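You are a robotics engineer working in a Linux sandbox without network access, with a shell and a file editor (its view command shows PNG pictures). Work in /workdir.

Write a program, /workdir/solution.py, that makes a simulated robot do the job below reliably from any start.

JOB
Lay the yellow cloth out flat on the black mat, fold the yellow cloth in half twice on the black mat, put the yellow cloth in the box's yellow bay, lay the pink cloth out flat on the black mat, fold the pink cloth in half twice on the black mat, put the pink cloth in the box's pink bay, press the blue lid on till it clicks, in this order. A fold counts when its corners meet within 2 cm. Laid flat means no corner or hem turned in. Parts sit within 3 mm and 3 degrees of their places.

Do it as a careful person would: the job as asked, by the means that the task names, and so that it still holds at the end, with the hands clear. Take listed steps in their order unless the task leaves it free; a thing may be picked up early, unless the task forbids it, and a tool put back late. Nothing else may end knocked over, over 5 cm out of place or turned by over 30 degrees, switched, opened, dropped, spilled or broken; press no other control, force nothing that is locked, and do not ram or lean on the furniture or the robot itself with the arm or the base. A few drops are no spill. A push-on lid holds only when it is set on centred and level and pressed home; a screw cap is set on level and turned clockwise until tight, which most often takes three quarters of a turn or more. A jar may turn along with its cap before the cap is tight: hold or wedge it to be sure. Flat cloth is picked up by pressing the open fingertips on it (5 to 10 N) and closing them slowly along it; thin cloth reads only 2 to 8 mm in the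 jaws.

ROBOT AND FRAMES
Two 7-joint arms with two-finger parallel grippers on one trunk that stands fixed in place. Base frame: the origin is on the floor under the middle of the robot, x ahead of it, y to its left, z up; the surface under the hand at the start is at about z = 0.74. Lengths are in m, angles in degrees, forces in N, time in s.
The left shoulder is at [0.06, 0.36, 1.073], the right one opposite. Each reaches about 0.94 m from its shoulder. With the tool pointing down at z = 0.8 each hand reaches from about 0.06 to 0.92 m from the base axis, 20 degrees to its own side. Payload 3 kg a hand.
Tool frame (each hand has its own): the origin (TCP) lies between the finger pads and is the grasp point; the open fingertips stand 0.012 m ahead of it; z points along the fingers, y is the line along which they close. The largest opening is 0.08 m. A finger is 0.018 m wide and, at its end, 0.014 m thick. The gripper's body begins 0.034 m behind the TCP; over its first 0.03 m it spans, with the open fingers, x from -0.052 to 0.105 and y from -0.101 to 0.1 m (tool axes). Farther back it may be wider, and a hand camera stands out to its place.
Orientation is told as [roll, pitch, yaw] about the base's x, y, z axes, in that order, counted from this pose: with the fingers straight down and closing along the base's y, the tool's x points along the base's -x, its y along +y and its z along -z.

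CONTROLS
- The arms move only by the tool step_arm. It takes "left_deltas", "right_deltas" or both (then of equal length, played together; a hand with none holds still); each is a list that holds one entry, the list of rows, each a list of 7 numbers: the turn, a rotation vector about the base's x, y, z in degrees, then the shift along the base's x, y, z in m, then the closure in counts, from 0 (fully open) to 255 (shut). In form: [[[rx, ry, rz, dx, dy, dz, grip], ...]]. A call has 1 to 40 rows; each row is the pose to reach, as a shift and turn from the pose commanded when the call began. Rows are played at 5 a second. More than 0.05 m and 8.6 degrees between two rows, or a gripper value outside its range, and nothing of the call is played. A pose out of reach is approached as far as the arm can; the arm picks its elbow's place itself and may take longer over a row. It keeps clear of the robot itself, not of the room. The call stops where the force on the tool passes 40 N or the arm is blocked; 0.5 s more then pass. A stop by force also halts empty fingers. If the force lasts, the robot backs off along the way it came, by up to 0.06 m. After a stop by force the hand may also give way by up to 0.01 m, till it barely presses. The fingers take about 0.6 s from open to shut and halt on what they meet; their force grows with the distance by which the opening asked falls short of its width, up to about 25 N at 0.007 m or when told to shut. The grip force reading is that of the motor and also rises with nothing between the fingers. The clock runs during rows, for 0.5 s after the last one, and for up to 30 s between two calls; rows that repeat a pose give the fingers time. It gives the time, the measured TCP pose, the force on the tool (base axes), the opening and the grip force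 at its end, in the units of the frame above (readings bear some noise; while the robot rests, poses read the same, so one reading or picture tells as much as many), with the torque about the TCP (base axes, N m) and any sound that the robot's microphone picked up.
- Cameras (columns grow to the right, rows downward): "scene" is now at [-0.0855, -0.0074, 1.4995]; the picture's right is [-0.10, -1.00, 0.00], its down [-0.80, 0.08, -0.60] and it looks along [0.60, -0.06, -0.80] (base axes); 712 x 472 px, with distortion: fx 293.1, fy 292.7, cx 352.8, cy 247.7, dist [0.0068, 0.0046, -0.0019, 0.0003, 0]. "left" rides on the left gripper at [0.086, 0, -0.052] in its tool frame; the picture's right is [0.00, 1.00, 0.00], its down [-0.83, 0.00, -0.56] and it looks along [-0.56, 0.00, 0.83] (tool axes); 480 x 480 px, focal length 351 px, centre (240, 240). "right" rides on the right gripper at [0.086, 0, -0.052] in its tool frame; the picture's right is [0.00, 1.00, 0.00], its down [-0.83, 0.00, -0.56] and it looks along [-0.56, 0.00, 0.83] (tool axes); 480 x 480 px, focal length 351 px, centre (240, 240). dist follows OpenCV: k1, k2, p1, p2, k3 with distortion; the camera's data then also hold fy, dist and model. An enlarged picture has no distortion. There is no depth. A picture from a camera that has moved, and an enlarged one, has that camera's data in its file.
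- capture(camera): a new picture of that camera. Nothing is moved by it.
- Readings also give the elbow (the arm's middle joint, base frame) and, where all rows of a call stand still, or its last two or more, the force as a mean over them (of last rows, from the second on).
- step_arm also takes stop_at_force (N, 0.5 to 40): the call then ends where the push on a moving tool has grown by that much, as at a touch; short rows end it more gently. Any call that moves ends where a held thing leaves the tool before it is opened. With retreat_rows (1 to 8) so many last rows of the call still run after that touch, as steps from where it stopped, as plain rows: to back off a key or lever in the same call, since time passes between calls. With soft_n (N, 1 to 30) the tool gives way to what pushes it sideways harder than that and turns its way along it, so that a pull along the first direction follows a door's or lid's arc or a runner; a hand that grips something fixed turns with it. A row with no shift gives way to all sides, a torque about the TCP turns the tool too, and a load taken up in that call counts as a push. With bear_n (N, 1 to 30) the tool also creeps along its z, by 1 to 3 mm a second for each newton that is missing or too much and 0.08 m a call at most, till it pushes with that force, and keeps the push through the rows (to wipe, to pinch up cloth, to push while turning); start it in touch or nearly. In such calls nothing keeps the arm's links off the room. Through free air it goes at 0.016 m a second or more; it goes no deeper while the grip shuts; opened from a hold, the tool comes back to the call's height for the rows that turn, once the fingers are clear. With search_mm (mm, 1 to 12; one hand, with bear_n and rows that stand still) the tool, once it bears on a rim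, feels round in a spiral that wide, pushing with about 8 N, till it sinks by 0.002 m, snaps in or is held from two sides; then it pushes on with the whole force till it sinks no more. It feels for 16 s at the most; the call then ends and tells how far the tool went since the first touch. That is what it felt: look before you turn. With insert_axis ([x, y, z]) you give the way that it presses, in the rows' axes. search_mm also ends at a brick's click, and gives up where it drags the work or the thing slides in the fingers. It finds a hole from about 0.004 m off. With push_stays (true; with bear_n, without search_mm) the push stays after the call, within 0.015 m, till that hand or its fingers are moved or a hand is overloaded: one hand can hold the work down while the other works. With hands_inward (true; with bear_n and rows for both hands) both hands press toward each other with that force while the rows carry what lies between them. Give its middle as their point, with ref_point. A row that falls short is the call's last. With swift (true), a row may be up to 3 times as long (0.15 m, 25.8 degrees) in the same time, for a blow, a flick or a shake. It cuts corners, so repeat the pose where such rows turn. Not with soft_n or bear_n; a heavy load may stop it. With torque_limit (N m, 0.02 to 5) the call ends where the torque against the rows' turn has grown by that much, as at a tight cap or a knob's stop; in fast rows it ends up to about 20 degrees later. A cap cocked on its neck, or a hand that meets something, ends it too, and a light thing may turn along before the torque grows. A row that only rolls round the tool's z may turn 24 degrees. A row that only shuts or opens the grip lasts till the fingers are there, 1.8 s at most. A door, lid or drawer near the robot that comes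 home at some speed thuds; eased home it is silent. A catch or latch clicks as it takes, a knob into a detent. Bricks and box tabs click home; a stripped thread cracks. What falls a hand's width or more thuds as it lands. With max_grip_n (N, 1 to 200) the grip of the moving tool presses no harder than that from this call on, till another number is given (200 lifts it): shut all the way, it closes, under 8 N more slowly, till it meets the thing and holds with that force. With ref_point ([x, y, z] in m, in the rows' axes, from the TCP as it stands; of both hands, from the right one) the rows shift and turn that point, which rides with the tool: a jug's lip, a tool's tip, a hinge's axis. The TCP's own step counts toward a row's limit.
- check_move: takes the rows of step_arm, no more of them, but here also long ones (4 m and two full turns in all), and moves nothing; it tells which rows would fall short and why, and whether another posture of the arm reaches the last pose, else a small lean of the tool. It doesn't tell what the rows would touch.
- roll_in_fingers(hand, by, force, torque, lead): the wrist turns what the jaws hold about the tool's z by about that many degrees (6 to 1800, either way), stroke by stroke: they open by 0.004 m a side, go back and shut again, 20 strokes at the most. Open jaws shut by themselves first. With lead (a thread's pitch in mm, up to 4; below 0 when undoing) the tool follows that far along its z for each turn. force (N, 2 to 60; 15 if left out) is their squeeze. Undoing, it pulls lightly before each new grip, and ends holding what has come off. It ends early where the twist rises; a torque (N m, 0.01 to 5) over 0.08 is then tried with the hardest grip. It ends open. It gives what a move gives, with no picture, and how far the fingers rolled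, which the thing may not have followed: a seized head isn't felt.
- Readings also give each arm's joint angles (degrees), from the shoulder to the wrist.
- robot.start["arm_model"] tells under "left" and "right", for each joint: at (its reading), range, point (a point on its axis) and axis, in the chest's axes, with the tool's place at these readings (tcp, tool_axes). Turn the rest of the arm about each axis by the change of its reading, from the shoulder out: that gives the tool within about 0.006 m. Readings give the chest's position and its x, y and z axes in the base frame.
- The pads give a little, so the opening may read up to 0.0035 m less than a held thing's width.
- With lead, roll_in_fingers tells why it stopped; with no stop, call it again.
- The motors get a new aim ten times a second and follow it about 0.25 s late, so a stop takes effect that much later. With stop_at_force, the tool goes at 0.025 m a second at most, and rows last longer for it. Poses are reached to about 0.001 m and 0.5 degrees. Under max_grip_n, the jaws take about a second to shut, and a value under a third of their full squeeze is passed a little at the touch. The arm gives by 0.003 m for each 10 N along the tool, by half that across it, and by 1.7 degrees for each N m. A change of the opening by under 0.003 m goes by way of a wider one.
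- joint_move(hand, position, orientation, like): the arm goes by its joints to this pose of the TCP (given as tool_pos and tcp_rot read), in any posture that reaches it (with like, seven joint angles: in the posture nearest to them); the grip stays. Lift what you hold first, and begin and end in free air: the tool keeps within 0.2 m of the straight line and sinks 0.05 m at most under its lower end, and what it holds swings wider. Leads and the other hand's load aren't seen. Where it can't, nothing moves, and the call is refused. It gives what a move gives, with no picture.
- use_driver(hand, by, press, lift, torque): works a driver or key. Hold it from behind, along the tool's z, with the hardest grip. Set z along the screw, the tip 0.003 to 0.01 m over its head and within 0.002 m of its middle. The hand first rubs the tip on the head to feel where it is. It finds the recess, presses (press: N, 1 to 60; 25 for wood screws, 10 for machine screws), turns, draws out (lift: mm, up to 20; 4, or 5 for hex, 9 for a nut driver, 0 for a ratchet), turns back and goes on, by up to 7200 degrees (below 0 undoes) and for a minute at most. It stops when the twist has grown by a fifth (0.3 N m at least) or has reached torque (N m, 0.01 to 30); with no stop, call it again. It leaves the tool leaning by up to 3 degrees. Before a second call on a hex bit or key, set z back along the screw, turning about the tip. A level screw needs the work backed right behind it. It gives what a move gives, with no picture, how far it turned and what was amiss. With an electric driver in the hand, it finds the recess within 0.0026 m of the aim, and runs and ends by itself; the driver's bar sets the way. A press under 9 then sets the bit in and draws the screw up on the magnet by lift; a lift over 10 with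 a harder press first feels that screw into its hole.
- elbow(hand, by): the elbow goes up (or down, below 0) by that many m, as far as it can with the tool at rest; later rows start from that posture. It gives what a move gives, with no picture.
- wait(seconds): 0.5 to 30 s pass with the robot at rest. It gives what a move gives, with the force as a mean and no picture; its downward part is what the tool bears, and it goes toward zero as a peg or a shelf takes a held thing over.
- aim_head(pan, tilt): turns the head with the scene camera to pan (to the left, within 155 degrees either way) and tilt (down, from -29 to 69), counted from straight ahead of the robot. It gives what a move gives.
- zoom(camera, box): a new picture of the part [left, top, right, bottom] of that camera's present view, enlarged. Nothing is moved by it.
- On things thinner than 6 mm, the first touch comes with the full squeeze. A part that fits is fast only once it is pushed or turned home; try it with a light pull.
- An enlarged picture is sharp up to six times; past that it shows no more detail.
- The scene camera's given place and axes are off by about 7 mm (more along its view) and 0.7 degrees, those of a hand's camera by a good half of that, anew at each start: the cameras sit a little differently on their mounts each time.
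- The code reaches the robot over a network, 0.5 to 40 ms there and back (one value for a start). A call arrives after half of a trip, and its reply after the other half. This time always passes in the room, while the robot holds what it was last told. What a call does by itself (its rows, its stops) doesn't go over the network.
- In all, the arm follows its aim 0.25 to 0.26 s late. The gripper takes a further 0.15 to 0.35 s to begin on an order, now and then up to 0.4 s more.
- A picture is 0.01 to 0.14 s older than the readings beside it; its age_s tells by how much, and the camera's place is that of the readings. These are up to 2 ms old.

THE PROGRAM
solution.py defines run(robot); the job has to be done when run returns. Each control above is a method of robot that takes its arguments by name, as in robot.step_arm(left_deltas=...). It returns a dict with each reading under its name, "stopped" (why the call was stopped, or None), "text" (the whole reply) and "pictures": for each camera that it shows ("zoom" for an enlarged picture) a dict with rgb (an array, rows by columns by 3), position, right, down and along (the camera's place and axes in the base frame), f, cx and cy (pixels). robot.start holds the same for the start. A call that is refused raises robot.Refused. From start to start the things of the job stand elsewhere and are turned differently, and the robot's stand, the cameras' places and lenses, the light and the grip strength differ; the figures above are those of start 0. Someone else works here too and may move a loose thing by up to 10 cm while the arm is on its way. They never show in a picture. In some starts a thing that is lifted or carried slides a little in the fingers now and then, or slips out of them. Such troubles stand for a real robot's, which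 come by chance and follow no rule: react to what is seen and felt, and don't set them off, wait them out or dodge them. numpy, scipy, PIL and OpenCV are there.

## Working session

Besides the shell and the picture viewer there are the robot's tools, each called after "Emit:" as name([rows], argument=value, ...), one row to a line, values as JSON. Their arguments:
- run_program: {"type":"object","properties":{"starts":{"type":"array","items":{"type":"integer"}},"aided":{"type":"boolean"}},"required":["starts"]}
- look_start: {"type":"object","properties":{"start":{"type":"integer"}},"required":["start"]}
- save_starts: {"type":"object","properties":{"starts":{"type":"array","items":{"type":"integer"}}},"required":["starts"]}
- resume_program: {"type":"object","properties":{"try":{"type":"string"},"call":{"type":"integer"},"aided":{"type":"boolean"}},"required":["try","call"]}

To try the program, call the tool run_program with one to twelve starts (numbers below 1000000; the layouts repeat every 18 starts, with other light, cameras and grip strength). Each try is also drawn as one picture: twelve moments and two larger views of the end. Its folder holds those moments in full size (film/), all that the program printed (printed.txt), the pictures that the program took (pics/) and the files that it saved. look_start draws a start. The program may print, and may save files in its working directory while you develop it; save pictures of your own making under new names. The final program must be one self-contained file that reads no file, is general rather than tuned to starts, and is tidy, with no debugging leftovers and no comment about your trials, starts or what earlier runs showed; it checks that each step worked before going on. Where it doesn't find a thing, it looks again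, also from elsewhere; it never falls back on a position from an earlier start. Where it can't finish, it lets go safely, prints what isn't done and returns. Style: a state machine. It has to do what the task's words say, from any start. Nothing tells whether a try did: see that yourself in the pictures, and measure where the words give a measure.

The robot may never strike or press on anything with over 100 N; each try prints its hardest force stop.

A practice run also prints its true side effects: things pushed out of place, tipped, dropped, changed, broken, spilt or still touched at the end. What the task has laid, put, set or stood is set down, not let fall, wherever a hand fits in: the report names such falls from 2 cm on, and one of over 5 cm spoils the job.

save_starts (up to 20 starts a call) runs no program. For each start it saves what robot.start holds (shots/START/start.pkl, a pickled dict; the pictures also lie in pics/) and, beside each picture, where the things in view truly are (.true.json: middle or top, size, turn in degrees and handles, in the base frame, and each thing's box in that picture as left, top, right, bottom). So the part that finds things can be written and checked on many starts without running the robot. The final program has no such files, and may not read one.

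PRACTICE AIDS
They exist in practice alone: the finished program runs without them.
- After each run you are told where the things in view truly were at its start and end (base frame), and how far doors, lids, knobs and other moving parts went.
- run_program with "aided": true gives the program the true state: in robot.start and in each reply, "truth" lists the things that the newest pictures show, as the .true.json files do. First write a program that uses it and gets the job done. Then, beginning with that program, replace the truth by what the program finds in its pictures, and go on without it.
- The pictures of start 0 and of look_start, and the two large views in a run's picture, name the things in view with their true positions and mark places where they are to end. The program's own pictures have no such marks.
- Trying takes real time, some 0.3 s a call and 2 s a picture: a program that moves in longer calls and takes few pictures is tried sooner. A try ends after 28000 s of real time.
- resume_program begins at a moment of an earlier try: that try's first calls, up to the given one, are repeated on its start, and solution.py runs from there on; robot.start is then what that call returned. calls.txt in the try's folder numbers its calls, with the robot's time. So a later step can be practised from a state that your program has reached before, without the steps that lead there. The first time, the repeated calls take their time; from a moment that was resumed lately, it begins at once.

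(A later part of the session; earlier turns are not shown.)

```bash
cd /workdir/runs; d=$(ls | tail -1); grep '^@' $d/printed.txt | tr -s ' '
```

```text
@ ---- (0.003, 0, 0)
@ (0, 0) d(2.9 -2.9) depth 11.8 [-0.2 -0.1 2.5] [-0. 0. 0.] [-0.03, -0.01, 0.01] t 35.5
@ ---- (0.002, 0.002, 0)
@ (0, 0) d(2.0 -0.8) depth 11.8 [-0.2 -0.2 2.5] [-0. -1. 0.] [0.02, 0.0, 0.02] t 38.5
@ ---- (-0.002, -0.002, 0.3)
@ (0, 0) d(-1.3 -4.7) depth 10.9 [-0.2 -0.1 2.5] [ 0. -0. 0.] [0.01, 0.02, 0.02] t 41.6
@ ---- (-0.003, 0.001, -0.4)
@ (0, 0) d(-3.0 -1.6) depth 11.2 [-0.1 -0.2 2. ] [ 1. 0. -0.] [0.01, 0.02, 0.02] t 44.6
@ 10 d(0.1 0.1) depth 27.9 [-0.1 -0.3 2. ] [ 0. 0. -0.] [-0.01, 0.03, 0.01] t 45.9
@ 15 d(1.5 -3.4) depth 38.6 [ 0.3 -0.8 1.7] [-1. -6. 11.] [0.34, -0.11, -0.05] t 47.2
@ 20 d(2.5 -4.9) depth 42.2 [ 0.7 -1.2 1.6] [ -2. -12. 18.] [0.54, -0.17, -0.03] t 48.6
@ 25 d(2.7 -5.4) depth 43.4 [ 1. -1.4 1.7] [ -6. -11. 24.] [0.71, -0.23, -0.01] t 49.9
@ 30 d(2.9 -5.2) depth 43.6 [ 1.2 -1.7 1.7] [ -6. -11. 30.] [0.83, -0.28, -0.02] t 51.2
```

```bash
cd /workdir/dev; wc -l p*.py; cat mk.sh; cat p1_core.py
```

```text
   67 p0_dev.py
  488 p1_core.py
  302 p2_cloth.py
  121 p3_box.py
  280 p4_plan.py
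  459 p5_hands.py
   90 p6_judge.py
  221 p8_run.py
   22 p9_draw.py
 2050 total
#!/bin/bash
cd /workdir/dev
cat $(ls p[1-7]_*.py) p0_dev.py p9_draw.py > lib.py
if [ -n "$1" ]; then cat lib.py "$@" > ../solution.py; else cat lib.py p8_run.py > ../solution.py; fi
echo '
_run = run
def run(robot):
    try: _run(robot)
    except (Mishap, SystemExit) as e: print("MISHAP", e)
    finally: print("\n" * 2500 + ".")' >> ../solution.py
python3 -m py_compile ../solution.py
"""Flatten, fold and box two cloths with a two-armed robot, then press the lid on."""
import collections
import copy
import functools
import itertools
import math

import cv2
import numpy as np
from scipy import ndimage, optimize
from scipy.spatial.transform import Rotation

HANDS = ("left", "right")
SIDE = {"left": 1.0, "right": -1.0}
SHOULDER = {"left": np.array([0.06, 0.36, 1.073]), "right": np.array([0.06, -0.36, 1.073])}
TOOL_DOWN = np.diag([-1.0, 1.0, -1.0])
CAMERA_PLACE = np.array([0.086, 0.0, -0.052])
CAMERA_LEAN = math.atan2(0.56, 0.83)
TIP = 0.012
OPEN = 0.08
TABLE_Z = 0.74
MAT_Z = 0.742
MAT_SIZE = 0.33
CLOTH_SIZE = 0.258
BOX_SIZE = (0.35, 0.176)
RIM_Z = 0.78
FLOOR_Z = 0.744


# ---------------------------------------------------------------- geometry

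def unit(v):
    v = np.asarray(v, float)
    return v / max(np.linalg.norm(v), 1e-12)


def dist(a, b):
    return float(np.linalg.norm(np.asarray(a, float) - np.asarray(b, float)))


def perp(v):
    return np.array([-v[1], v[0]])


def cross(a, b):
    return a[..., 0] * b[..., 1] - a[..., 1] * b[..., 0]


def heading(v):
    return math.degrees(math.atan2(v[1], v[0]))


def direction(degrees):
    return np.array([math.cos(math.radians(degrees)), math.sin(math.radians(degrees))])


def wrap(angle, period=360.0, about=0.0):
    """The angle, shifted by whole periods to lie nearest to `about`."""
    return (angle - about + period / 2) % period - period / 2 + about


def pose(xy, z, yaw=0.0, pitch=0.0, roll=0.0):
    """A tool pose as x, y, z, roll, pitch, yaw."""
    return np.array([xy[0], xy[1], z, roll, pitch, yaw], float)


def tool_axes(p):
    return Rotation.from_euler("xyz", p[3:], degrees=True).as_matrix() @ TOOL_DOWN


def aimed(eye, target, yaw=0.0):
    """The tool pose that puts the hand camera at `eye`, looking at `target`."""
    d = Rotation.from_euler("z", -yaw, degrees=True).apply(unit(np.subtract(target, eye)))
    roll = math.asin(np.clip(d[1] / math.cos(CAMERA_LEAN), -1, 1))
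    pitch = math.atan2(math.tan(CAMERA_LEAN), math.cos(roll)) - math.atan2(d[0], -d[2])
    p = pose(eye, eye[2], yaw, math.degrees(pitch), math.degrees(roll))
    p[:3] -= tool_axes(p) @ CAMERA_PLACE
    return p


def stretch_of_arm(hand, p):
    """Distance from the shoulder to the wrist at a tool pose; the arm is straight at 0.719 m."""
    z = tool_axes(p)[:, 2]
    flange = p[:3] - 0.207 * z
    back = SHOULDER[hand] - flange
    return dist(flange + 0.088 * unit(back - z * (back @ z)), SHOULDER[hand])


# ---------------------------------------------------------------- arms

class Mishap(Exception):
    """A step did not go as planned."""


class Arms:
    """Both arms, driven through absolute tool poses."""

    def __init__(self, robot):
        self.robot = robot
        self.reply = robot.start
        self.aim = {h: np.zeros(6) for h in HANDS}
        self.gap = {}
        self.heard = ""
        for h in HANDS:
            self.aim[h] = self.measured(h)
            self.gap[h] = OPEN if self.width(h) > 0.07 else 0.0

    def measured(self, hand):
        p = np.array([*self.reply[hand + "_tool_pos"], *self.reply[hand + "_tcp_rot"]], float)
        p[5] = wrap(p[5], about=self.aim[hand][5])
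        return p

    def force(self, hand):
        return np.array(self.reply[hand + "_contact_force"], float)

    def width(self, hand):
        return self.reply[hand + "_grip_width"]

    def _deltas(self, hand, poses, gaps):
        start = self.aim[hand]
        undo = tool_axes(start).T
        rows = []
        for p, gap in zip(poses, gaps):
            turn = Rotation.from_matrix(tool_axes(p) @ undo).as_rotvec(degrees=True)
            closure = int(round(255 * (1 - np.clip(gap / OPEN, 0, 1))))
            rows.append([*map(float, turn), *map(float, p[:3] - start[:3]), closure])
        return [rows]

    def play(self, rows, gaps=None, **options):
        """Play equally long lists of poses; False if the robot stopped short."""
        count = len(next(iter(rows.values())))
        gaps = {h: (gaps or {}).get(h, [self.gap[h]] * count) for h in rows}
        first = 0
        while first < count:
            last = first + 1
            while (last < min(count, first + 40)
                   and all(abs(rows[h][last][5] - self.aim[h][5]) < 160 for h in rows)):
                last += 1
            deltas = {h + "_deltas": self._deltas(h, rows[h][first:last], gaps[h][first:last]) for h in rows}
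            self.reply = self.robot.step_arm(**deltas, **options)
            stopped = bool(self.reply["stopped"])
            self.heard += str(self.reply.get("heard") or "")
            trace("step", self, options)  # DEV
            for h in rows:
                self.aim[h] = np.array(rows[h][last - 1], float)
                self.gap[h] = gaps[h][last - 1]
                found = self.measured(h)
                astray = dist(found[:3], self.aim[h][:3]) > 0.012 or np.abs(found - self.aim[h])[3:].max() > 4
                if stopped or astray or "bear_n" in options or "out of reach" in self.reply["text"]:
                    stopped |= astray and "out of reach" in self.reply["text"]
                    self.aim[h] = found
            if stopped:
                return False
            first = last
        return True

    def rows_through(self, ways, step, turn):
        """Rows that lead the hands, in step with each other, through their way points."""
        rows = {h: [] for h in ways}
        at = {h: self.aim[h] for h in ways}
        for goals in zip(*ways.values()):
            goals = dict(zip(ways, goals))
            count = max(max(dist(goals[h][:3], at[h][:3]) / step, dist(goals[h][3:], at[h][3:]) / turn)
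                        for h in ways)
            count = max(1, math.ceil(count))
            for h in ways:
                rows[h] += [at[h] + (goals[h] - at[h]) * (i + 1) / count for i in range(count)]
            at = goals
        return rows

    def move(self, ways, step=0.045, turn=8.0, rest=0, **options):
        ways = {h: np.atleast_2d(w) for h, w in ways.items()}
        rows = self.rows_through(ways, step, turn)
        return self.play({h: r + [r[-1]] * rest for h, r in rows.items()}, **options)

    def go(self, ways, **options):
        """A move that has to reach its end."""
        if not self.move(ways, **options):
            raise Mishap(self.reply["stopped"] or "a pose was out of reach")

    def travel(self, ways, rest=0):
        """A quick move through free air."""
        self.go(ways, step=0.085, turn=16.0, rest=rest, swift=True)

    def cramped(self, hand):
        """Whether the elbow has wandered in toward the robot's middle."""
        return SIDE[hand] * self.reply[hand + "_elbow"][1] < 0.2

    def resume_posture(self, hand):
        """Keep the tool where it is and bring the arm's joints back near their first posture."""
        p = self.measured(hand)
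        self.reply = self.robot.joint_move(hand=hand, position=p[:3].tolist(), orientation=p[3:].tolist(),
                                           like=list(self.robot.start[hand + "_joint angles"]))
        trace("step", self, "joint_move"); trace("joints", self.reply[hand + "_joint angles"])  # DEV
        self.aim[hand] = self.measured(hand)

    def shifted(self, hand, dx=0.0, dy=0.0, dz=0.0):
        return self.aim[hand] + [dx, dy, dz, 0, 0, 0]

    def set_gap(self, gaps, **options):
        return self.play({h: [self.aim[h]] for h in gaps}, {h: [g] for h, g in gaps.items()}, **options)


# ---------------------------------------------------------------- cameras

class View:
    """A picture together with its camera, corrected by the mount's calibrated error."""

    def __init__(self, camera, picture, error):
        self.camera = camera
        self.rgb = np.ascontiguousarray(picture["rgb"], np.uint8)
        self.focal = np.array([picture["f"], picture.get("fy", picture["f"])], float)
        self.centre = np.array([picture["cx"], picture["cy"]], float) - 0.5
        self.lens = np.array(picture.get("dist", np.zeros(5)), float)
        self.given_eye = np.array(picture["position"], float)
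        self.given_axes = np.column_stack([picture["right"], picture["down"], picture["along"]])
        self.correct(error)

    def correct(self, error):
        self.eye = self.given_eye + self.given_axes @ error[:3]
        self.axes = self.given_axes @ Rotation.from_rotvec(error[3:]).as_matrix()

    def pixels(self, points):
        local = (np.asarray(points, float) - self.eye) @ self.axes
        depth = np.maximum(local[..., 2], 1e-6)
        x, y = local[..., 0] / depth, local[..., 1] / depth
        if self.lens.any():
            k1, k2, p1, p2, k3 = self.lens
            r2 = np.minimum(x * x + y * y, 4.0)
            k = 1 + r2 * (k1 + r2 * (k2 + r2 * k3))
            x, y = (x * k + 2 * p1 * x * y + p2 * (r2 + 2 * x * x),
                    y * k + p1 * (r2 + 2 * y * y) + 2 * p2 * x * y)
        return np.stack([x, y], -1) * self.focal + self.centre

    def on_plane(self, pixels, z):
        """Where the rays through these pixels meet the level plane at height z."""
        flat = (np.asarray(pixels, float).reshape(-1, 2) - self.centre) / self.focal
        if self.lens.any():
            flat = cv2.undistortPoints(flat[:, None], np.eye(3), self.lens)[:, 0]
        rays = np.column_stack([flat, np.ones(len(flat))]) @ self.axes.T
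        return self.eye[:2] + rays[:, :2] * ((z - self.eye[2]) / rays[:, 2:])

    def sample(self, xy, z):
        """The colours seen at an array of points on the level plane at height z."""
        points = np.concatenate([xy, np.broadcast_to(z, xy.shape[:-1])[..., None]], -1)
        where = self.pixels(points).astype(np.float32)
        return cv2.remap(self.rgb, where[..., 0], where[..., 1], cv2.INTER_LINEAR)

    def from_above(self, grid, z, image=None):
        """The picture (or an image of its size) redrawn on a map of the level plane at height z."""
        image = self.rgb if image is None else image
        if self.lens.any():
            where = self.pixels(with_height(grid.points, z)).astype(np.float32)
            return cv2.remap(image, where[..., 0], where[..., 1], cv2.INTER_LINEAR)
        to_world = np.column_stack([[0, -grid.cell, 0], [-grid.cell, 0, 0], [*grid.origin, z] - self.eye])
        lens = np.array([[self.focal[0], 0, self.centre[0]], [0, self.focal[1], self.centre[1]], [0, 0, 1]])
        return cv2.warpPerspective(image, lens @ self.axes.T @ to_world, (grid.size, grid.size),
                                   flags=cv2.INTER_LINEAR | cv2.WARP_INVERSE_MAP)

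    def raised(self, xy, z_from, z_to):
        """Points seen on one level plane, moved along their rays to another."""
        return self.eye[:2] + (xy - self.eye[:2]) * (self.eye[2] - z_to) / (self.eye[2] - z_from)


class Grid:
    """A square map of the table: rows run toward the robot, columns to its right."""

    def __init__(self, centre, half, cell):
        self.cell = cell
        self.size = int(round(2 * half / cell))
        self.origin = np.asarray(centre[:2], float) + (self.size - 1) * cell / 2

    def points(self):
        return self.xy(np.stack(np.meshgrid(np.arange(self.size), np.arange(self.size)), -1))

    def cells(self, mask):
        return self.xy(np.argwhere(mask)[:, ::-1])

    def xy(self, pixels):
        return self.origin - np.asarray(pixels, float)[..., ::-1] * self.cell

    def pixels(self, xy):
        return ((self.origin - np.asarray(xy, float)) / self.cell)[..., ::-1]

    def read(self, image, xy):
        at = np.clip(np.round(self.pixels(xy)).astype(int), 0, self.size - 1)
        return image[at[..., 1], at[..., 0]]

    def fill(self, polygon):
        image = np.zeros((self.size, self.size), np.uint8)
        cv2.fillPoly(image, [np.round(self.pixels(polygon) * 8).astype(np.int32)], 1, shift=3)
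        return image > 0


class Eyes:
    """The three cameras and what is known of their mounting errors."""

    def __init__(self, robot):
        self.robot = robot
        self.error = {camera: np.zeros(6) for camera in ("scene", *HANDS)}

    def capture(self, camera):
        picture = self.robot.capture(camera=camera)["pictures"][camera]
        return View(camera, picture, self.error[camera])

    def zoom(self, camera, box):
        picture = self.robot.zoom(camera=camera, box=[float(b) for b in box])["pictures"]["zoom"]
        return View(camera, picture, self.error[camera])

    def zoom_on(self, whole, points):
        """An enlarged picture of the part of the view `whole` that holds these points."""
        height, width = whole.rgb.shape[:2]
        pixels = whole.pixels(points)
        low, high = pixels.min(0), pixels.max(0)
        scale = float(np.clip(max((high - low) / [width, height]), 1 / 6, 1.0))
        size = np.array([width, height]) * scale
        corner = np.clip((low + high - size) / 2, 0, [width, height] - size)
        return self.zoom(whole.camera, [*corner, *(corner + size)])

    def sharpen(self, whole, mask, factor=3):
        """A hand camera's view at a finer scale, pieced together from enlargements of the masked part."""
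        fine = copy.copy(whole)
        fine.rgb = cv2.resize(whole.rgb, None, fx=factor, fy=factor, interpolation=cv2.INTER_CUBIC)
        fine.focal, fine.centre = whole.focal * factor, (whole.centre + 0.5) * factor - 0.5
        size = len(mask) // factor
        wanted = cv2.dilate(mask.astype(np.uint8), disc(4)) > 0
        starts = []
        for used in (np.flatnonzero(wanted.any(0)), np.flatnonzero(wanted.any(1))):
            low, span = used[0], used[-1] + 1 - used[0]
            count = math.ceil(span / size)
            row = low + (span - count * size) // 2 + size * np.arange(count)
            starts.append(np.clip(row, 0, len(mask) - size))
        for left, top in itertools.product(*starts):
            if mask[top:top + size, left:left + size].any():
                tile = self.zoom(whole.camera, [left, top, left + size, top + size])
                target = fine.rgb[top * factor:(top + size) * factor, left * factor:(left + size) * factor]
                piece = cv2.resize(tile.rgb, target.shape[1::-1]).astype(np.float32)
                target[:] = np.clip(piece * (target.mean((0, 1)) / piece.mean((0, 1))), 0, 255)
        return fine


class Rectangle:
    """A level rectangle: its middle, the heading of its first axis and its two side lengths."""

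    def __init__(self, centre, yaw, size):
        self.centre = np.array(centre, float)
        self.yaw = float(yaw)
        self.size = np.array(size, float)

    @property
    def axes(self):
        return np.array([direction(self.yaw), direction(self.yaw + 90)])

    def at(self, local):
        return self.centre + np.asarray(local, float) @ self.axes

    def local(self, xy):
        return (np.asarray(xy, float) - self.centre) @ self.axes.T

    def corners(self, grow=0.0):
        return self.at(np.array([[1, 1], [-1, 1], [-1, -1], [1, -1]]) * (self.size / 2 + grow))

    def outside(self, xy):
        """How far points lie outside (below 0: inside) the rectangle."""
        return (np.abs(self.local(xy)) - self.size / 2).max(-1)

    @staticmethod
    def around(points, yaw_near=0.0):
        """The smallest rectangle round the points, its first axis within 45 degrees of yaw_near."""
        angle = cv2.minAreaRect((np.asarray(points) * 1000).astype(np.float32))[2]
        box = Rectangle((0, 0), wrap(angle, 90, yaw_near), (0, 0))
        local = box.local(points)
        low, high = local.min(0), local.max(0)
        return Rectangle(box.at((low + high) / 2), box.yaw, high - low)


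def with_height(xy, z):
    xy = np.asarray(xy, float)
    return np.concatenate([xy, np.full(xy.shape[:-1] + (1,), z)], -1)


def disc(radius):
    return cv2.getStructuringElement(cv2.MORPH_ELLIPSE, (2 * radius + 1, 2 * radius + 1))


def opened(mask, radius):
    return cv2.morphologyEx(mask.astype(np.uint8), cv2.MORPH_OPEN, disc(radius)) > 0


def closed(mask, radius):
    return cv2.morphologyEx(mask.astype(np.uint8), cv2.MORPH_CLOSE, disc(radius)) > 0


def blobs(mask, least=1):
    """The connected parts of a mask with at least so many pixels, the largest first."""
    count, labels, stats, _ = cv2.connectedComponentsWithStats(mask.astype(np.uint8))
    order = sorted(range(1, count), key=lambda i: -stats[i, cv2.CC_STAT_AREA])
    return [labels == i for i in order if stats[i, cv2.CC_STAT_AREA] >= least]


def colour_mask(rgb, colour, fullness=1.0):
    hsv = cv2.cvtColor(cv2.GaussianBlur(rgb, (3, 3), 0), cv2.COLOR_RGB2HSV).astype(int)
    hue, saturation, value = hsv[..., 0] * 2, hsv[..., 1], hsv[..., 2]
    if colour == "yellow":
        return (hue > 32) & (hue < 72) & (saturation > 115 * fullness) & (value > 35)
    return ((hue > 310) | (hue < 12)) & (saturation > 62 * fullness) & (value > 45)


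# ---------------------------------------------------------------- the mat and the calibration

def spot_mat(view):
    """The dark square on the table, or None."""
    grid = Grid((0.6, 0.0), 0.55, 0.003)
    rgb = view.from_above(grid, MAT_Z)
    value = rgb.max(2).astype(float)
    side = int(MAT_SIZE / grid.cell)
    inner = ndimage.uniform_filter(value, int(side * 0.85))
    rough = np.sqrt(np.maximum(ndimage.uniform_filter(value ** 2, int(side * 0.85)) - inner ** 2, 0))
    ring = (ndimage.uniform_filter(value, side + 16) * (side + 16) ** 2
            - ndimage.uniform_filter(value, side) * side ** 2) / ((side + 16) ** 2 - side ** 2)
    score = (ring - inner - rough) / (ring + 20)
    row, column = np.unravel_index(np.argmax(score), score.shape)
    dark = opened(closed(value < (inner[row, column] + ring[row, column]) / 2, 1), 4)
    for blob in blobs(dark, side * side // 2):
        if blob[row, column]:
            mat = Rectangle.around(grid.points[blob])
            if np.abs(mat.size - MAT_SIZE).max() < 0.03:
                return Rectangle(mat.centre, mat.yaw, (MAT_SIZE, MAT_SIZE))
    return None


def border_line_pixels(view, line, reach):
    """Pixels on the light line printed along the mat's edge, with the side that each belongs to."""
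    found, sides = [], []
    offsets = np.arange(-reach, reach, 0.00025)
    along = np.linspace(-0.9, 0.9, 25) * line.size[0] / 2
    dark = np.percentile(view.sample(Grid(line.centre, 0.14, 0.01).points, MAT_Z).min(2), 25)
    for side in range(4):
        out = direction(line.yaw + 90 * side)
        points = (line.centre + out * (line.size[0] / 2 + offsets)[None, :, None]
                  + perp(out) * along[:, None, None])
        profiles = np.mean([view.sample(points + perp(out) * s, MAT_Z).astype(float).min(2)
                            for s in (-0.002, 0.0, 0.002)], 0)
        profiles = ndimage.gaussian_filter1d(profiles, 2.0, axis=1)
        flanks = np.maximum(profiles[:, :-32], profiles[:, 32:])
        ridge = (profiles[:, 16:-16] - flanks) * (flanks < 1.3 * dark + 10)
        for profile, strength, row in zip(profiles, ridge, points):
            k = int(np.argmax(strength)) + 16
            ground = max(profile[k - 16], profile[k + 16])
            if strength.max() > 0.25 * ground + 6:
                weight = np.maximum(profile[k - 12:k + 13] - (profile[k] + ground) / 2, 0)
                found.append(weight @ row[k - 12:k + 13] / weight.sum())
                sides.append(side)
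    return view.pixels(with_height(np.reshape(found, (-1, 2)), MAT_Z)), np.array(sides, int)


def calibrate(eyes, views, mat):
    """Fit the cameras' mounting errors and the mat's place to its printed line in several views."""
    cameras = list(eyes.error)
    spread = np.concatenate([[0.007] * 3 + [0.012] * 3 if c == "scene" else [0.004] * 3 + [0.007] * 3
                             for c in cameras])

    def unpack(x):
        for view in views:
            k = 4 + 6 * cameras.index(view.camera)
            view.correct(x[k:k + 6])
        return Rectangle(x[:2], math.degrees(x[2]), (x[3], x[3]))

    def misfit(x, seen):
        line = unpack(x)
        outward = np.array([direction(line.yaw + 90 * side) for side in range(4)])
        parts = [(((view.on_plane(pixels, MAT_Z) - line.centre) * outward[sides]).sum(1) - x[3] / 2) / 0.001
                 for view, (pixels, sides) in zip(views, seen) if len(sides)]
        return np.concatenate(parts + [x[4:] / spread])

    x = np.concatenate([mat.centre, [math.radians(mat.yaw), MAT_SIZE - 0.02], *eyes.error.values()])
    for reach in (0.055, 0.010):
        line = unpack(x)
        seen = [border_line_pixels(view, line, reach) for view in views]
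        if sum(len(sides) for _, sides in seen) < 40 * len(views):
            return None
        x = optimize.least_squares(misfit, x, args=(seen,), loss="soft_l1", x_scale=0.001).x
    trace("calib", x, misfit(x, seen), [len(s) for _, s in seen])  # DEV
    line = unpack(x)
    for i, camera in enumerate(cameras):
        eyes.error[camera] = x[4 + 6 * i:10 + 6 * i]
    return Rectangle(line.centre, line.yaw, (MAT_SIZE, MAT_SIZE))
```

```bash
cd /workdir/dev; cat p5_hands.py
```

```text
# ---------------------------------------------------------------- getting about and looking

class Explorer:
    """Moves through free air and finds the things of the job."""

    def __init__(self, robot):
        self.robot = robot
        self.arms, self.eyes = Arms(robot), Eyes(robot)
        self.table = None

    def go_to(self, goals, rest=0):
        """Move through free air; a hand without a goal stands aside."""
        arms = self.arms
        low = {h: arms.shifted(h, dz=max(0.835 - arms.aim[h][2], 0.0)) for h in HANDS}
        goals = {h: goals[h] if h in goals else parked(h) for h in HANDS}
        if max(dist(goals[h][:3], arms.aim[h][:3]) + dist(goals[h][3:], arms.aim[h][3:]) / 300 for h in HANDS) > 0.006:
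            rise = [low] if min(arms.aim[h][2] for h in HANDS) < 0.82 else []
            arms.travel(ways_of(rise + route(low, goals)), rest)

    def limber_up(self, hands):
        """Stand aside and bring these arms back to a roomy posture."""
        for hand in hands:
            self.go_to({})
            self.arms.resume_posture(hand)

    def pictures_from(self, stance):
        """The hand cameras' views from these poses, with the fingers open."""
        self.arms.gap = {h: OPEN for h in HANDS}
        self.go_to(stance, rest=2)
        return [self.eyes.capture(hand) for hand in stance]

    def look_down(self, place, z, yaw=0.0):
        """The right hand's view of a place from high above it."""
        eye = np.array([*place, z + 0.36])
        return self.pictures_from({"right": vantage("right", eye, [*place, z], wrap(yaw, 180))})[0]

    def views_around(self):
        """Views of the table from ever new places."""
        self.go_to({}, rest=2)
        yield self.eyes.capture("scene")
        for x, y in itertools.product((0.5, 0.75), (0.35, 0.0, -0.35)):
            hand = "left" if y >= 0 else "right"
            eye = np.array([x - 0.05, y + SIDE[hand] * 0.08, 1.2])
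            yield self.pictures_from({hand: vantage(hand, eye, [x, y, TABLE_Z])})[0]
        self.go_to({})
        for pan in (30, -30, 0):
            self.robot.aim_head(pan=pan, tilt=52)
            yield self.eyes.capture("scene")

    def search(self, name, spot, inspect, hint=None):
        """What `inspect` makes of the hinted place, or else of a place that `spot` finds in a wider view."""
        guesses = itertools.chain([hint], map(spot, self.views_around()))
        for guess in guesses:
            found = None if guess is None else inspect(guess)
            if found is not None:
                return found
        raise Mishap(f"the {name} is not in sight")

    def find_mat(self):
        """The mat, measured from five places that also calibrate the cameras."""
        def inspect(mat):
            (x, y), target = mat.centre, [*mat.centre, MAT_Z]
            self.go_to({})
            views = [self.eyes.zoom_on(self.eyes.capture("scene"), with_height(mat.corners(0.04), MAT_Z))]
            views += self.pictures_from({h: aimed([min(x - 0.02, 0.58), y + SIDE[h] * 0.26, MAT_Z + 0.36], target,
                                                  -SIDE[h] * 90) for h in HANDS})
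            views += self.pictures_from(side_by_side(mat.centre))
            return calibrate(self.eyes, views, mat)

        return self.search("black mat", spot_mat, inspect)

    def find_box(self, hint=None):
        def inspect(guess):
            view = self.look_down(guess.centre, RIM_Z, guess.yaw)
            guess = spot_box(view)
            if guess is None:
                return None
            fine = self.eyes.zoom_on(view, with_height(guess.corners(0.02), RIM_Z))
            trace("save", "box", dict(whole=view, fine=fine))  # DEV
            return fit_outline(fine, guess, RIM_Z, bright_line, (0.014, 0.004))

        return self.search("box", spot_box, inspect, hint)

    def find_lid(self, hint=None):
        def inspect(guess):
            view = self.look_down(guess.centre, LID_SIGHT_Z, guess.yaw)
            guess = spot_lid(view)
            trace("save", "lid", dict(whole=view))  # DEV
            seen = guess and fit_outline(view, guess, LID_SIGHT_Z, end_of_blue, (0.03, 0.004))
            return seen and Lid(view, seen)

        return self.search("lid", spot_lid, inspect, hint)

    def find_cloth(self, colour, hint=None):
        sight = self.search(f"{colour} cloth", lambda view: spot_cloth(view, colour),
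                            lambda place: self.look_at(colour, place), hint)
        self.table.clutter = sight.clutter()
        return sight

    def look_at(self, colour, place):
        """The cloth near a place, seen from two sides; None if it is not wholly in view."""
        aside = place[1] - self.table.mat.centre[1]
        if abs(aside) < 0.15:
            stances = [side_by_side(place)]
        else:
            hand = "left" if aside > 0 else "right"
            stances = [{hand: vantage(hand, np.array([place[0], place[1] + dy, MAT_Z + 0.34]), [*place, MAT_Z])}
                       for dy in (-0.1, 0.1)]
        views = []
        for stance in stances:
            for whole in self.pictures_from(stance):
                mask = cloth_mask(whole, colour, (whole.eye[2] - MAT_Z) / whole.focal[0])
                if mask is None or mask.sum() < 2000 or mask.sum() > mask[2:-2, 2:-2].sum():
                    return None
                views.append(self.eyes.sharpen(whole, mask))
        trace("save", "sight", dict(views=views, colour=colour, mat=self.table.mat, box=self.table.box))  # DEV
        return Sight(views, colour)


def side_by_side(place):
    """Poses from which both hands look at a place between them."""
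    return {h: aimed([min(place[0], 0.52), place[1] + SIDE[h] * 0.14, MAT_Z + 0.38], [*place, MAT_Z]) for h in HANDS}


# ---------------------------------------------------------------- handling a cloth

CLOTH_GRIP_N = 9
PRESS_N = 5
FOLD_GAP = 0.037
END_REACH = 0.03
PACKET_REACH = 0.042
BOTH_LAYERS = 0.0045
LANDING_LEAN = 16
FIRST_FOLD_YAW = 50
SECOND_FOLD_YAW = -45


class ClothHandler(Explorer):
    """Pinches, spreads, folds and stows a cloth."""

    def set_jaws(self, gaps):
        self.arms.set_gap(gaps, max_grip_n=CLOTH_GRIP_N if self.holding() else 200)

    def holding(self):
        return [h for h in HANDS if self.arms.gap[h] == 0 and self.arms.width(h) > 0.001]

    # ---- taking hold and letting go

    def touch_down(self, hands, push=PRESS_N):
        arms = self.arms
        for _ in range(4):
            arms.play({h: [arms.aim[h]] * 3 for h in hands}, bear_n=push)
            if all(arms.force(h)[2] > push / 3 for h in hands):
                return

    def set_fingertips(self, poses, push=PRESS_N):
        self.arms.move({h: [drawn_back(p, d) for d in (0.024, 0.012, 0.005)] for h, p in poses.items()})
        self.touch_down(poses, push)

    def work_jaws(self, hands, gap, push=PRESS_N, squeeze=CLOTH_GRIP_N):
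        """Close or open the fingers while their tips press on the cloth."""
        arms = self.arms
        for _ in range(4):
            if arms.play({h: [arms.aim[h]] for h in hands}, {h: [gap] for h in hands}, bear_n=push, max_grip_n=squeeze):
                break

    def work_jaws_along(self, hand, gap, shift, push=PRESS_N):
        """The same, in step with a shift of the hand; the jaws, which lag, get their orders one row early."""
        arms, first = self.arms, self.arms.width(hand)
        shares = np.linspace(0, 1, max(round(abs(gap - first) / 0.005), 1) + 1)
        arms.play({hand: [arms.shifted(hand, *(shift * share)) for share in shares]},
                  {hand: [first + (gap - first) * share for share in (*shares[1:], 1.0)]}, bear_n=push, max_grip_n=200)

    def close_on_cloth(self, hands):
        """Close the pressed fingertips along the cloth, and lift a little to feel what stays in them."""
        arms = self.arms
        self.work_jaws(hands, 0.0)
        trace("widths", [arms.width(h) for h in hands])  # DEV
        thick = [h for h in hands if arms.width(h) > 0.006]
        if thick:
            arms.play({h: [arms.aim[h]] * 5 for h in thick}, bear_n=2, max_grip_n=2 * CLOTH_GRIP_N)
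            trace("widths+", [arms.width(h) for h in hands])  # DEV
        lifted = {h: arms.shifted(h, dz=0.014) for h in hands}
        arms.move(lifted, rest=2) or arms.move(lifted, rest=2)
        trace("lifted", [arms.width(h) for h in hands])  # DEV

    def pinch(self, poses, gaps, deeper):
        """Pinch the cloth up at these poses; a hand that comes up empty tries once more, shifted by `deeper`."""
        arms = self.arms
        self.set_jaws(gaps)
        self.go_to({h: above(p, 0.075) for h, p in poses.items()})
        self.set_fingertips(poses)
        self.close_on_cloth(poses)
        empty = [h for h in poses if h not in self.holding()]
        if empty:
            again = {h: poses[h] + [*deeper[h], 0, 0, 0, 0] for h in empty}
            arms.move({h: above(again[h], 0.04) for h in empty})
            self.set_jaws({h: gaps[h] + 0.008 for h in empty})
            self.set_fingertips(again)
            self.close_on_cloth(empty)
        if any(h not in self.holding() for h in poses):
            raise Mishap("a pinch came up empty")

    def carry(self, stages, **options):
        """Move through these stages with the cloth in hand."""
        arms, hands = self.arms, list(stages[0])
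        for _ in range(3):
            done = arms.move(ways_of(stages), **options)
            if any(h not in self.holding() for h in hands):
                raise Mishap("the cloth slipped from a hand")
            if done:
                return
            stages = stages[int(np.argmin([dist(s[hands[0]][:3], arms.aim[hands[0]][:3]) for s in stages])):]
        raise Mishap(arms.reply["stopped"] or "a pose was out of reach")

    def lift_off(self, hands):
        arms = self.arms
        arms.move({h: [arms.shifted(h, dz=0.015), arms.shifted(h, dz=0.08)] for h in hands})

    def release(self, hands, gap=0.036):
        self.arms.set_gap({h: gap for h in hands})
        self.lift_off(hands)

    def put_down(self):
        """After a mishap: lay whatever cloth is still held on the mat, let go and rise."""
        arms, hands = self.arms, self.holding()
        if hands and max(arms.aim[h][2] for h in hands) > PINCH_Z + 0.03:
            for h in set(HANDS) - set(hands):
                arms.move({h: [arms.shifted(h, dz=0.05), parked(h)]})
            middle = np.mean([arms.aim[h][:2] for h in hands], 0)
            way = unit(np.mean([SHOULDER[h][:2] for h in hands], 0) - self.table.mat.centre)
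            top = 1.09 if len(hands) == 1 else 1.0
            for place, z in ((middle, top), (self.table.mat.centre - 0.18 * way, top),
                             (self.table.mat.centre + 0.13 * way, PINCH_Z + 0.008)):
                shift = place - np.mean([arms.aim[h][:2] for h in hands], 0)
                stage = {h: within_reach(h, pose(arms.aim[h][:2] + shift, z, arms.aim[h][5])) for h in hands}
                arms.move(stage) or arms.move(stage)
        arms.set_gap({h: max(arms.gap[h], 0.036) for h in HANDS})
        arms.move({h: arms.shifted(h, dz=max(0.86 - arms.aim[h][2], 0.0)) for h in HANDS})

    # ---- laying flat

    def shake(self, hands, heights):
        arms = self.arms
        arms.play({h: [arms.shifted(h, dz=dz) for dz in heights] for h in hands}, swift=True)

    def drag(self, hand, grip, tip):
        """Lift the cloth by one tip and trail it across the mat."""
        _, hang, laid = self.table.plan_trail(hand, grip.yaw, tip.out)
        self.pinch({hand: pose(grip.xy, PINCH_Z, grip.yaw)}, {hand: grip.gap}, {hand: -0.012 * tip.out})
        lifted = within_reach(hand, pose(grip.xy * 0.8 + hang[:2] * 0.2, 1.05, grip.yaw))
        self.carry([{hand: lifted}, {hand: hang}], step=0.07, turn=16, swift=True)
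        self.shake([hand], (0.07, -0.03, 0.07, -0.03, 0.07, 0, 0, 0))
        self.carry([{hand: above(laid, 0.008)}, {hand: laid}])
        self.release([hand])

    def stretch(self, pair, limit=0.31):
        """Draw the hands apart till the cloth is taut between them."""
        arms = self.arms
        line = arms.aim["left"][:3] - arms.aim["right"][:3]
        grow = unit(line) * (limit - np.linalg.norm(line)) / 2
        arms.move({h: arms.shifted(h, *(SIDE[h] * grow)) for h in HANDS}, step=0.01, stop_at_force=1.5)
        pair.span = dist(arms.aim["left"][:2], arms.aim["right"][:2]) - 0.003
        trace("span", pair.span)  # DEV
        if len(self.holding()) < 2:
            raise Mishap("the cloth slipped from a hand")

    def spread(self, pair, way, body, gentle):
        """Lift the cloth by two tips, stretch it, shake it out and trail it along the mat."""
        table, grips, yaw = self.table, pair.grips, self.table.mat.yaw
        forward = way * direction(yaw)
        end = table.landing_for(pair, way)
        self.pinch(pair.pinches(), {h: grips[h].gap for h in HANDS},
                   {h: 0.01 * unit(body - grips[h].xy) for h in HANDS})
        pair.span -= 0.003
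        self.carry(pair.swing(end - TRAIL * forward, yaw, (0.1, 0.27)))
        self.stretch(pair)
        wider = table.landing_for(pair, way)
        end = table.mat.at([0.03 * way, 0.03]) if wider is None else wider
        if not gentle:
            self.carry([pair.at(end - TRAIL * forward, yaw, 0.27)])
            self.shake(HANDS, (0.06, -0.02, 0.06, -0.02, 0.04, 0, 0))
        last = [pair.at(end + forward * ahead, yaw, height) for ahead, height in ((0.012, 0.038), (0.0, 0.012))]
        self.carry([pair.at(end - TRAIL * forward, yaw, 0.245),
                    *({h: leaned(p, forward, LANDING_LEAN) for h, p in stage.items()} for stage in last)])
        self.release(HANDS)

    def slide(self, first, last, gap=0.0, push=4):
        """Press the fingertips on the cloth and draw it along."""
        arms = self.arms
        self.set_jaws({h: gap for h in first})
        self.go_to({h: above(p, 0.06) for h, p in first.items()})
        self.set_fingertips(first, push)
        for _ in range(3):
            if arms.move({h: above(p, arms.aim[h][2] - p[2]) for h, p in last.items()}, step=0.008, bear_n=push):
                break
        self.lift_off(first)

    def part_fingers(self, hand, p, shift, gap):
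        """Press the shut fingertips on the cloth and open them along it, while the hand shifts."""
        self.set_jaws({hand: 0.0})
        self.go_to({hand: above(p, 0.06)})
        self.set_fingertips({hand: p})
        self.work_jaws_along(hand, gap, shift)
        self.lift_off([hand])

    # ---- folding

    def fold_square(self, sight):
        """Lift the flat cloth by its middle line so that its halves hang, and trail them down on the mat.

        The strip comes to lie aslant, with its open side to the left.
        """
        arms, half, ridge = self.arms, CLOTH_SIZE / 2, FOLD_GAP / 2
        left, right = sight.side_middles(0)
        across = unit(left - right)
        pair = Pair({"left": Grip(left - across * 0.012), "right": Grip(right + across * 0.012)})
        self.pinch(pair.pinches(), {h: FOLD_GAP for h in HANDS}, {h: -0.004 * SIDE[h] * across for h in HANDS})
        forward, top = -direction(FIRST_FOLD_YAW), half - ridge + 0.032
        end = self.table.mat.centre + [0, 0.004] + forward * (half / 2 - ridge + 0.011)
        self.carry([pair.at(pair.centre, pair.yaw, top)], step=0.03)
        self.carry(pair.swing(end - forward * (top + 0.04), FIRST_FOLD_YAW, (top, top))[1:], rest=3)
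        self.carry([pair.at(end - forward * short, FIRST_FOLD_YAW, height)
                    for short, height in ((0.015, 0.028), (0.002, 0.016), (0.0, 0.008))], step=0.025)
        arms.set_gap({h: 0.024 for h in HANDS})
        arms.move({h: [arms.shifted(h, *(forward * ahead), up)
                       for ahead, up in ((ridge - 0.011, 0.01), (ridge - 0.002, 0.03), (ridge, 0.08))] for h in HANDS})

    def scoop(self, point, out, reach):
        """Hold layered cloth down with one finger while the other sweeps in under its edge; the thickness taken."""
        arms, gap, push = self.arms, reach + 0.007, 6
        p = leaned(pose(point + out * (gap / 2 - reach), PINCH_Z + 0.002, wrap(heading(out) + 90, 180)), -out, 3.5)
        self.set_jaws({"right": gap})
        self.go_to({"right": above(p, 0.07)})
        self.set_fingertips({"right": p}, push)
        self.work_jaws_along("right", 0.012, -out * (gap - 0.008) / 2, push)
        self.work_jaws(["right"], 0.0, push, 2 * CLOTH_GRIP_N)
        trace("scooped", arms.width("right")); trace("own", self, "right")  # DEV
        return arms.width("right") if "right" in self.holding() else 0.0

    def fold_strip(self, sight):
        """Carry the strip's end that lies toward the box over to its other end."""
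        arms, strip = self.arms, Rectangle.around(sight.edge, SECOND_FOLD_YAW)
        out = strip.axes[0]
        near, far = (sight.edge_toward(strip.centre, sense * out) for sense in (1, -1))
        radius, yaw = dist(near, far) / 2 - END_REACH, wrap(heading(out) + 90, 180)

        def over(along, height, lean):
            return leaned(pose((near + far) / 2 - out * along, PINCH_Z + height, yaw), -out, lean)

        if self.scoop(near, out, END_REACH) < BOTH_LAYERS:
            arms.move({"right": arms.shifted("right", *(out * 0.8 * END_REACH), 0.012)})
            self.release(["right"], 0.04)
            raise Mishap("the strip's lower layer was not taken along")
        arc = ((0.012 - radius, 0.022), (-0.4 * radius, 0.045), (0.0, 0.05), (0.6 * radius, 0.04), (radius + 0.002, 0.016))
        self.carry([{"right": over(along, height, 4)} for along, height in arc], step=0.02)
        arms.set_gap({"right": 0.045})
        arms.move({"right": [over(radius + along, height, 8)
                             for along, height in ((0.035, 0.018), (0.06, 0.022), (0.065, 0.08))]}, step=0.015)

    # ---- stowing

    def stow(self, sight, colour):
        """Tow the packet by its last fold over the box's wall into the bay, and smooth out what the jaws gathered."""
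        arms = self.arms
        packet = Rectangle.around(sight.edge, SECOND_FOLD_YAW)
        out = packet.axes[0]
        if not self.scoop(sight.edge_toward(packet.centre, out), out, PACKET_REACH):
            raise Mishap("the packet's edge was missed")
        stages = [{"right": p} for p in self.table.plan_stow(arms.aim["right"], out, colour)]
        self.carry(stages, step=0.025)
        back = unit(stages[-2]["right"][:2] - stages[-1]["right"][:2])
        self.touch_down(["right"], 4)
        self.work_jaws_along("right", PACKET_REACH, back * (PACKET_REACH - 0.005) / 2, 4)
        self.lift_off(["right"])

    def fetch(self, sight):
        """Pinch the cloth up wherever there is room for the fingers, and bring it to the mat."""
        arms, box = self.arms, self.table.box
        inside = -np.min([bay_of(box, colour).outside(sight.cells) for colour in BAY_PLACE], 0)
        room = np.maximum(box.outside(sight.cells), inside)
        depth = sight.grid.read(ndimage.distance_transform_edt(sight.cover), sight.cells) * sight.grid.cell
        place = sight.cells[np.argmax(np.minimum(room, 0.045) * 3 + np.minimum(depth, 0.04))]
        hand = "left" if place[1] > self.table.mat.centre[1] else "right"
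        p = within_reach(hand, pose(place, PINCH_Z, wrap(box.yaw, 180)))
        self.set_jaws({hand: PINCH_GAP})
        self.go_to({hand: above(p, 0.1)})
        arms.move({hand: above(p, -0.004)}, step=0.02, stop_at_force=3)
        self.touch_down([hand])
        self.close_on_cloth([hand])
        if hand not in self.holding():
            raise Mishap("a pinch came up empty")
        self.carry([{hand: within_reach(hand, pose(place, 1.09, p[5]))}])
        self.put_down()


# ---------------------------------------------------------------- handling the lid

HANDLE_GAP = 0.06
HANDLE_WIDTH = (0.015, 0.026)
CARRY_Z = 0.82
LID_PRESS_N = 30


class LidHandler(Explorer):
    """Takes the lid by its handle and presses it on the box."""

    def holds_lid(self):
        return self.arms.gap["right"] == 0 and HANDLE_WIDTH[0] < self.arms.width("right") < HANDLE_WIDTH[1]

    def take_lid(self, lid):
        arms = self.arms
        grasp = pose(lid.centre, lid.plate_z + TIP, lid.yaw)
        arms.set_gap({"right": HANDLE_GAP}, max_grip_n=200)
        self.go_to({"right": above(grasp, 0.12)}, rest=2)
        if not lid.still_there(self.eyes.capture("right")):
            raise Mishap("the lid has been moved")
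        arms.go({"right": above(grasp, 0.04)})
        arms.move({"right": above(grasp, 0.008)}, step=0.01, stop_at_force=3)
        arms.move({"right": arms.shifted("right", dz=-0.016)}, step=0.002, stop_at_force=3)
        arms.move({"right": arms.shifted("right", dz=0.003)})
        arms.play({"right": [arms.aim["right"]] * 3}, {"right": [0.0] * 3})
        if not self.holds_lid():
            raise Mishap("the lid's handle was missed")

    def carry_lid(self, place, yaw):
        """Carry the lid just over the height of the box's rim and lower it till it touches."""
        arms = self.arms
        lifted = arms.shifted("right", dz=max(CARRY_Z - arms.aim["right"][2], 0.01))
        over = pose(place, CARRY_Z, wrap(yaw, 180))
        arms.go({"right": [lifted, over]}, step=0.03, rest=3)
        if not self.holds_lid():
            raise Mishap("the lid slipped from the hand")
        arms.move({"right": pose(place, PLATE_Z + TIP - 0.004, over[5])}, step=0.005, stop_at_force=6)

    def press_lid_on(self):
        """Set the lid on the box and feel it home; whether it clicked."""
        arms, box = self.arms, self.table.box
        arms.heard = ""
        self.carry_lid(box.centre, box.yaw)
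        if arms.aim["right"][2] > RIM_Z + TIP:
            arms.play({"right": [arms.aim["right"]] * 6}, bear_n=LID_PRESS_N, search_mm=3)
        trace("heard", arms.heard, arms.aim["right"])  # DEV
        return "snap" in arms.heard or "click" in arms.heard

    def leave_lid(self):
        arms = self.arms
        arms.set_gap({"right": HANDLE_GAP})
        arms.move({"right": arms.shifted("right", dz=0.06)})

    def lay_lid_aside(self):
        self.carry_lid(self.table.mat.centre, self.table.box.yaw)
        self.leave_lid()


class Worker(ClothHandler, LidHandler):
    """All the robot's skills."""
```

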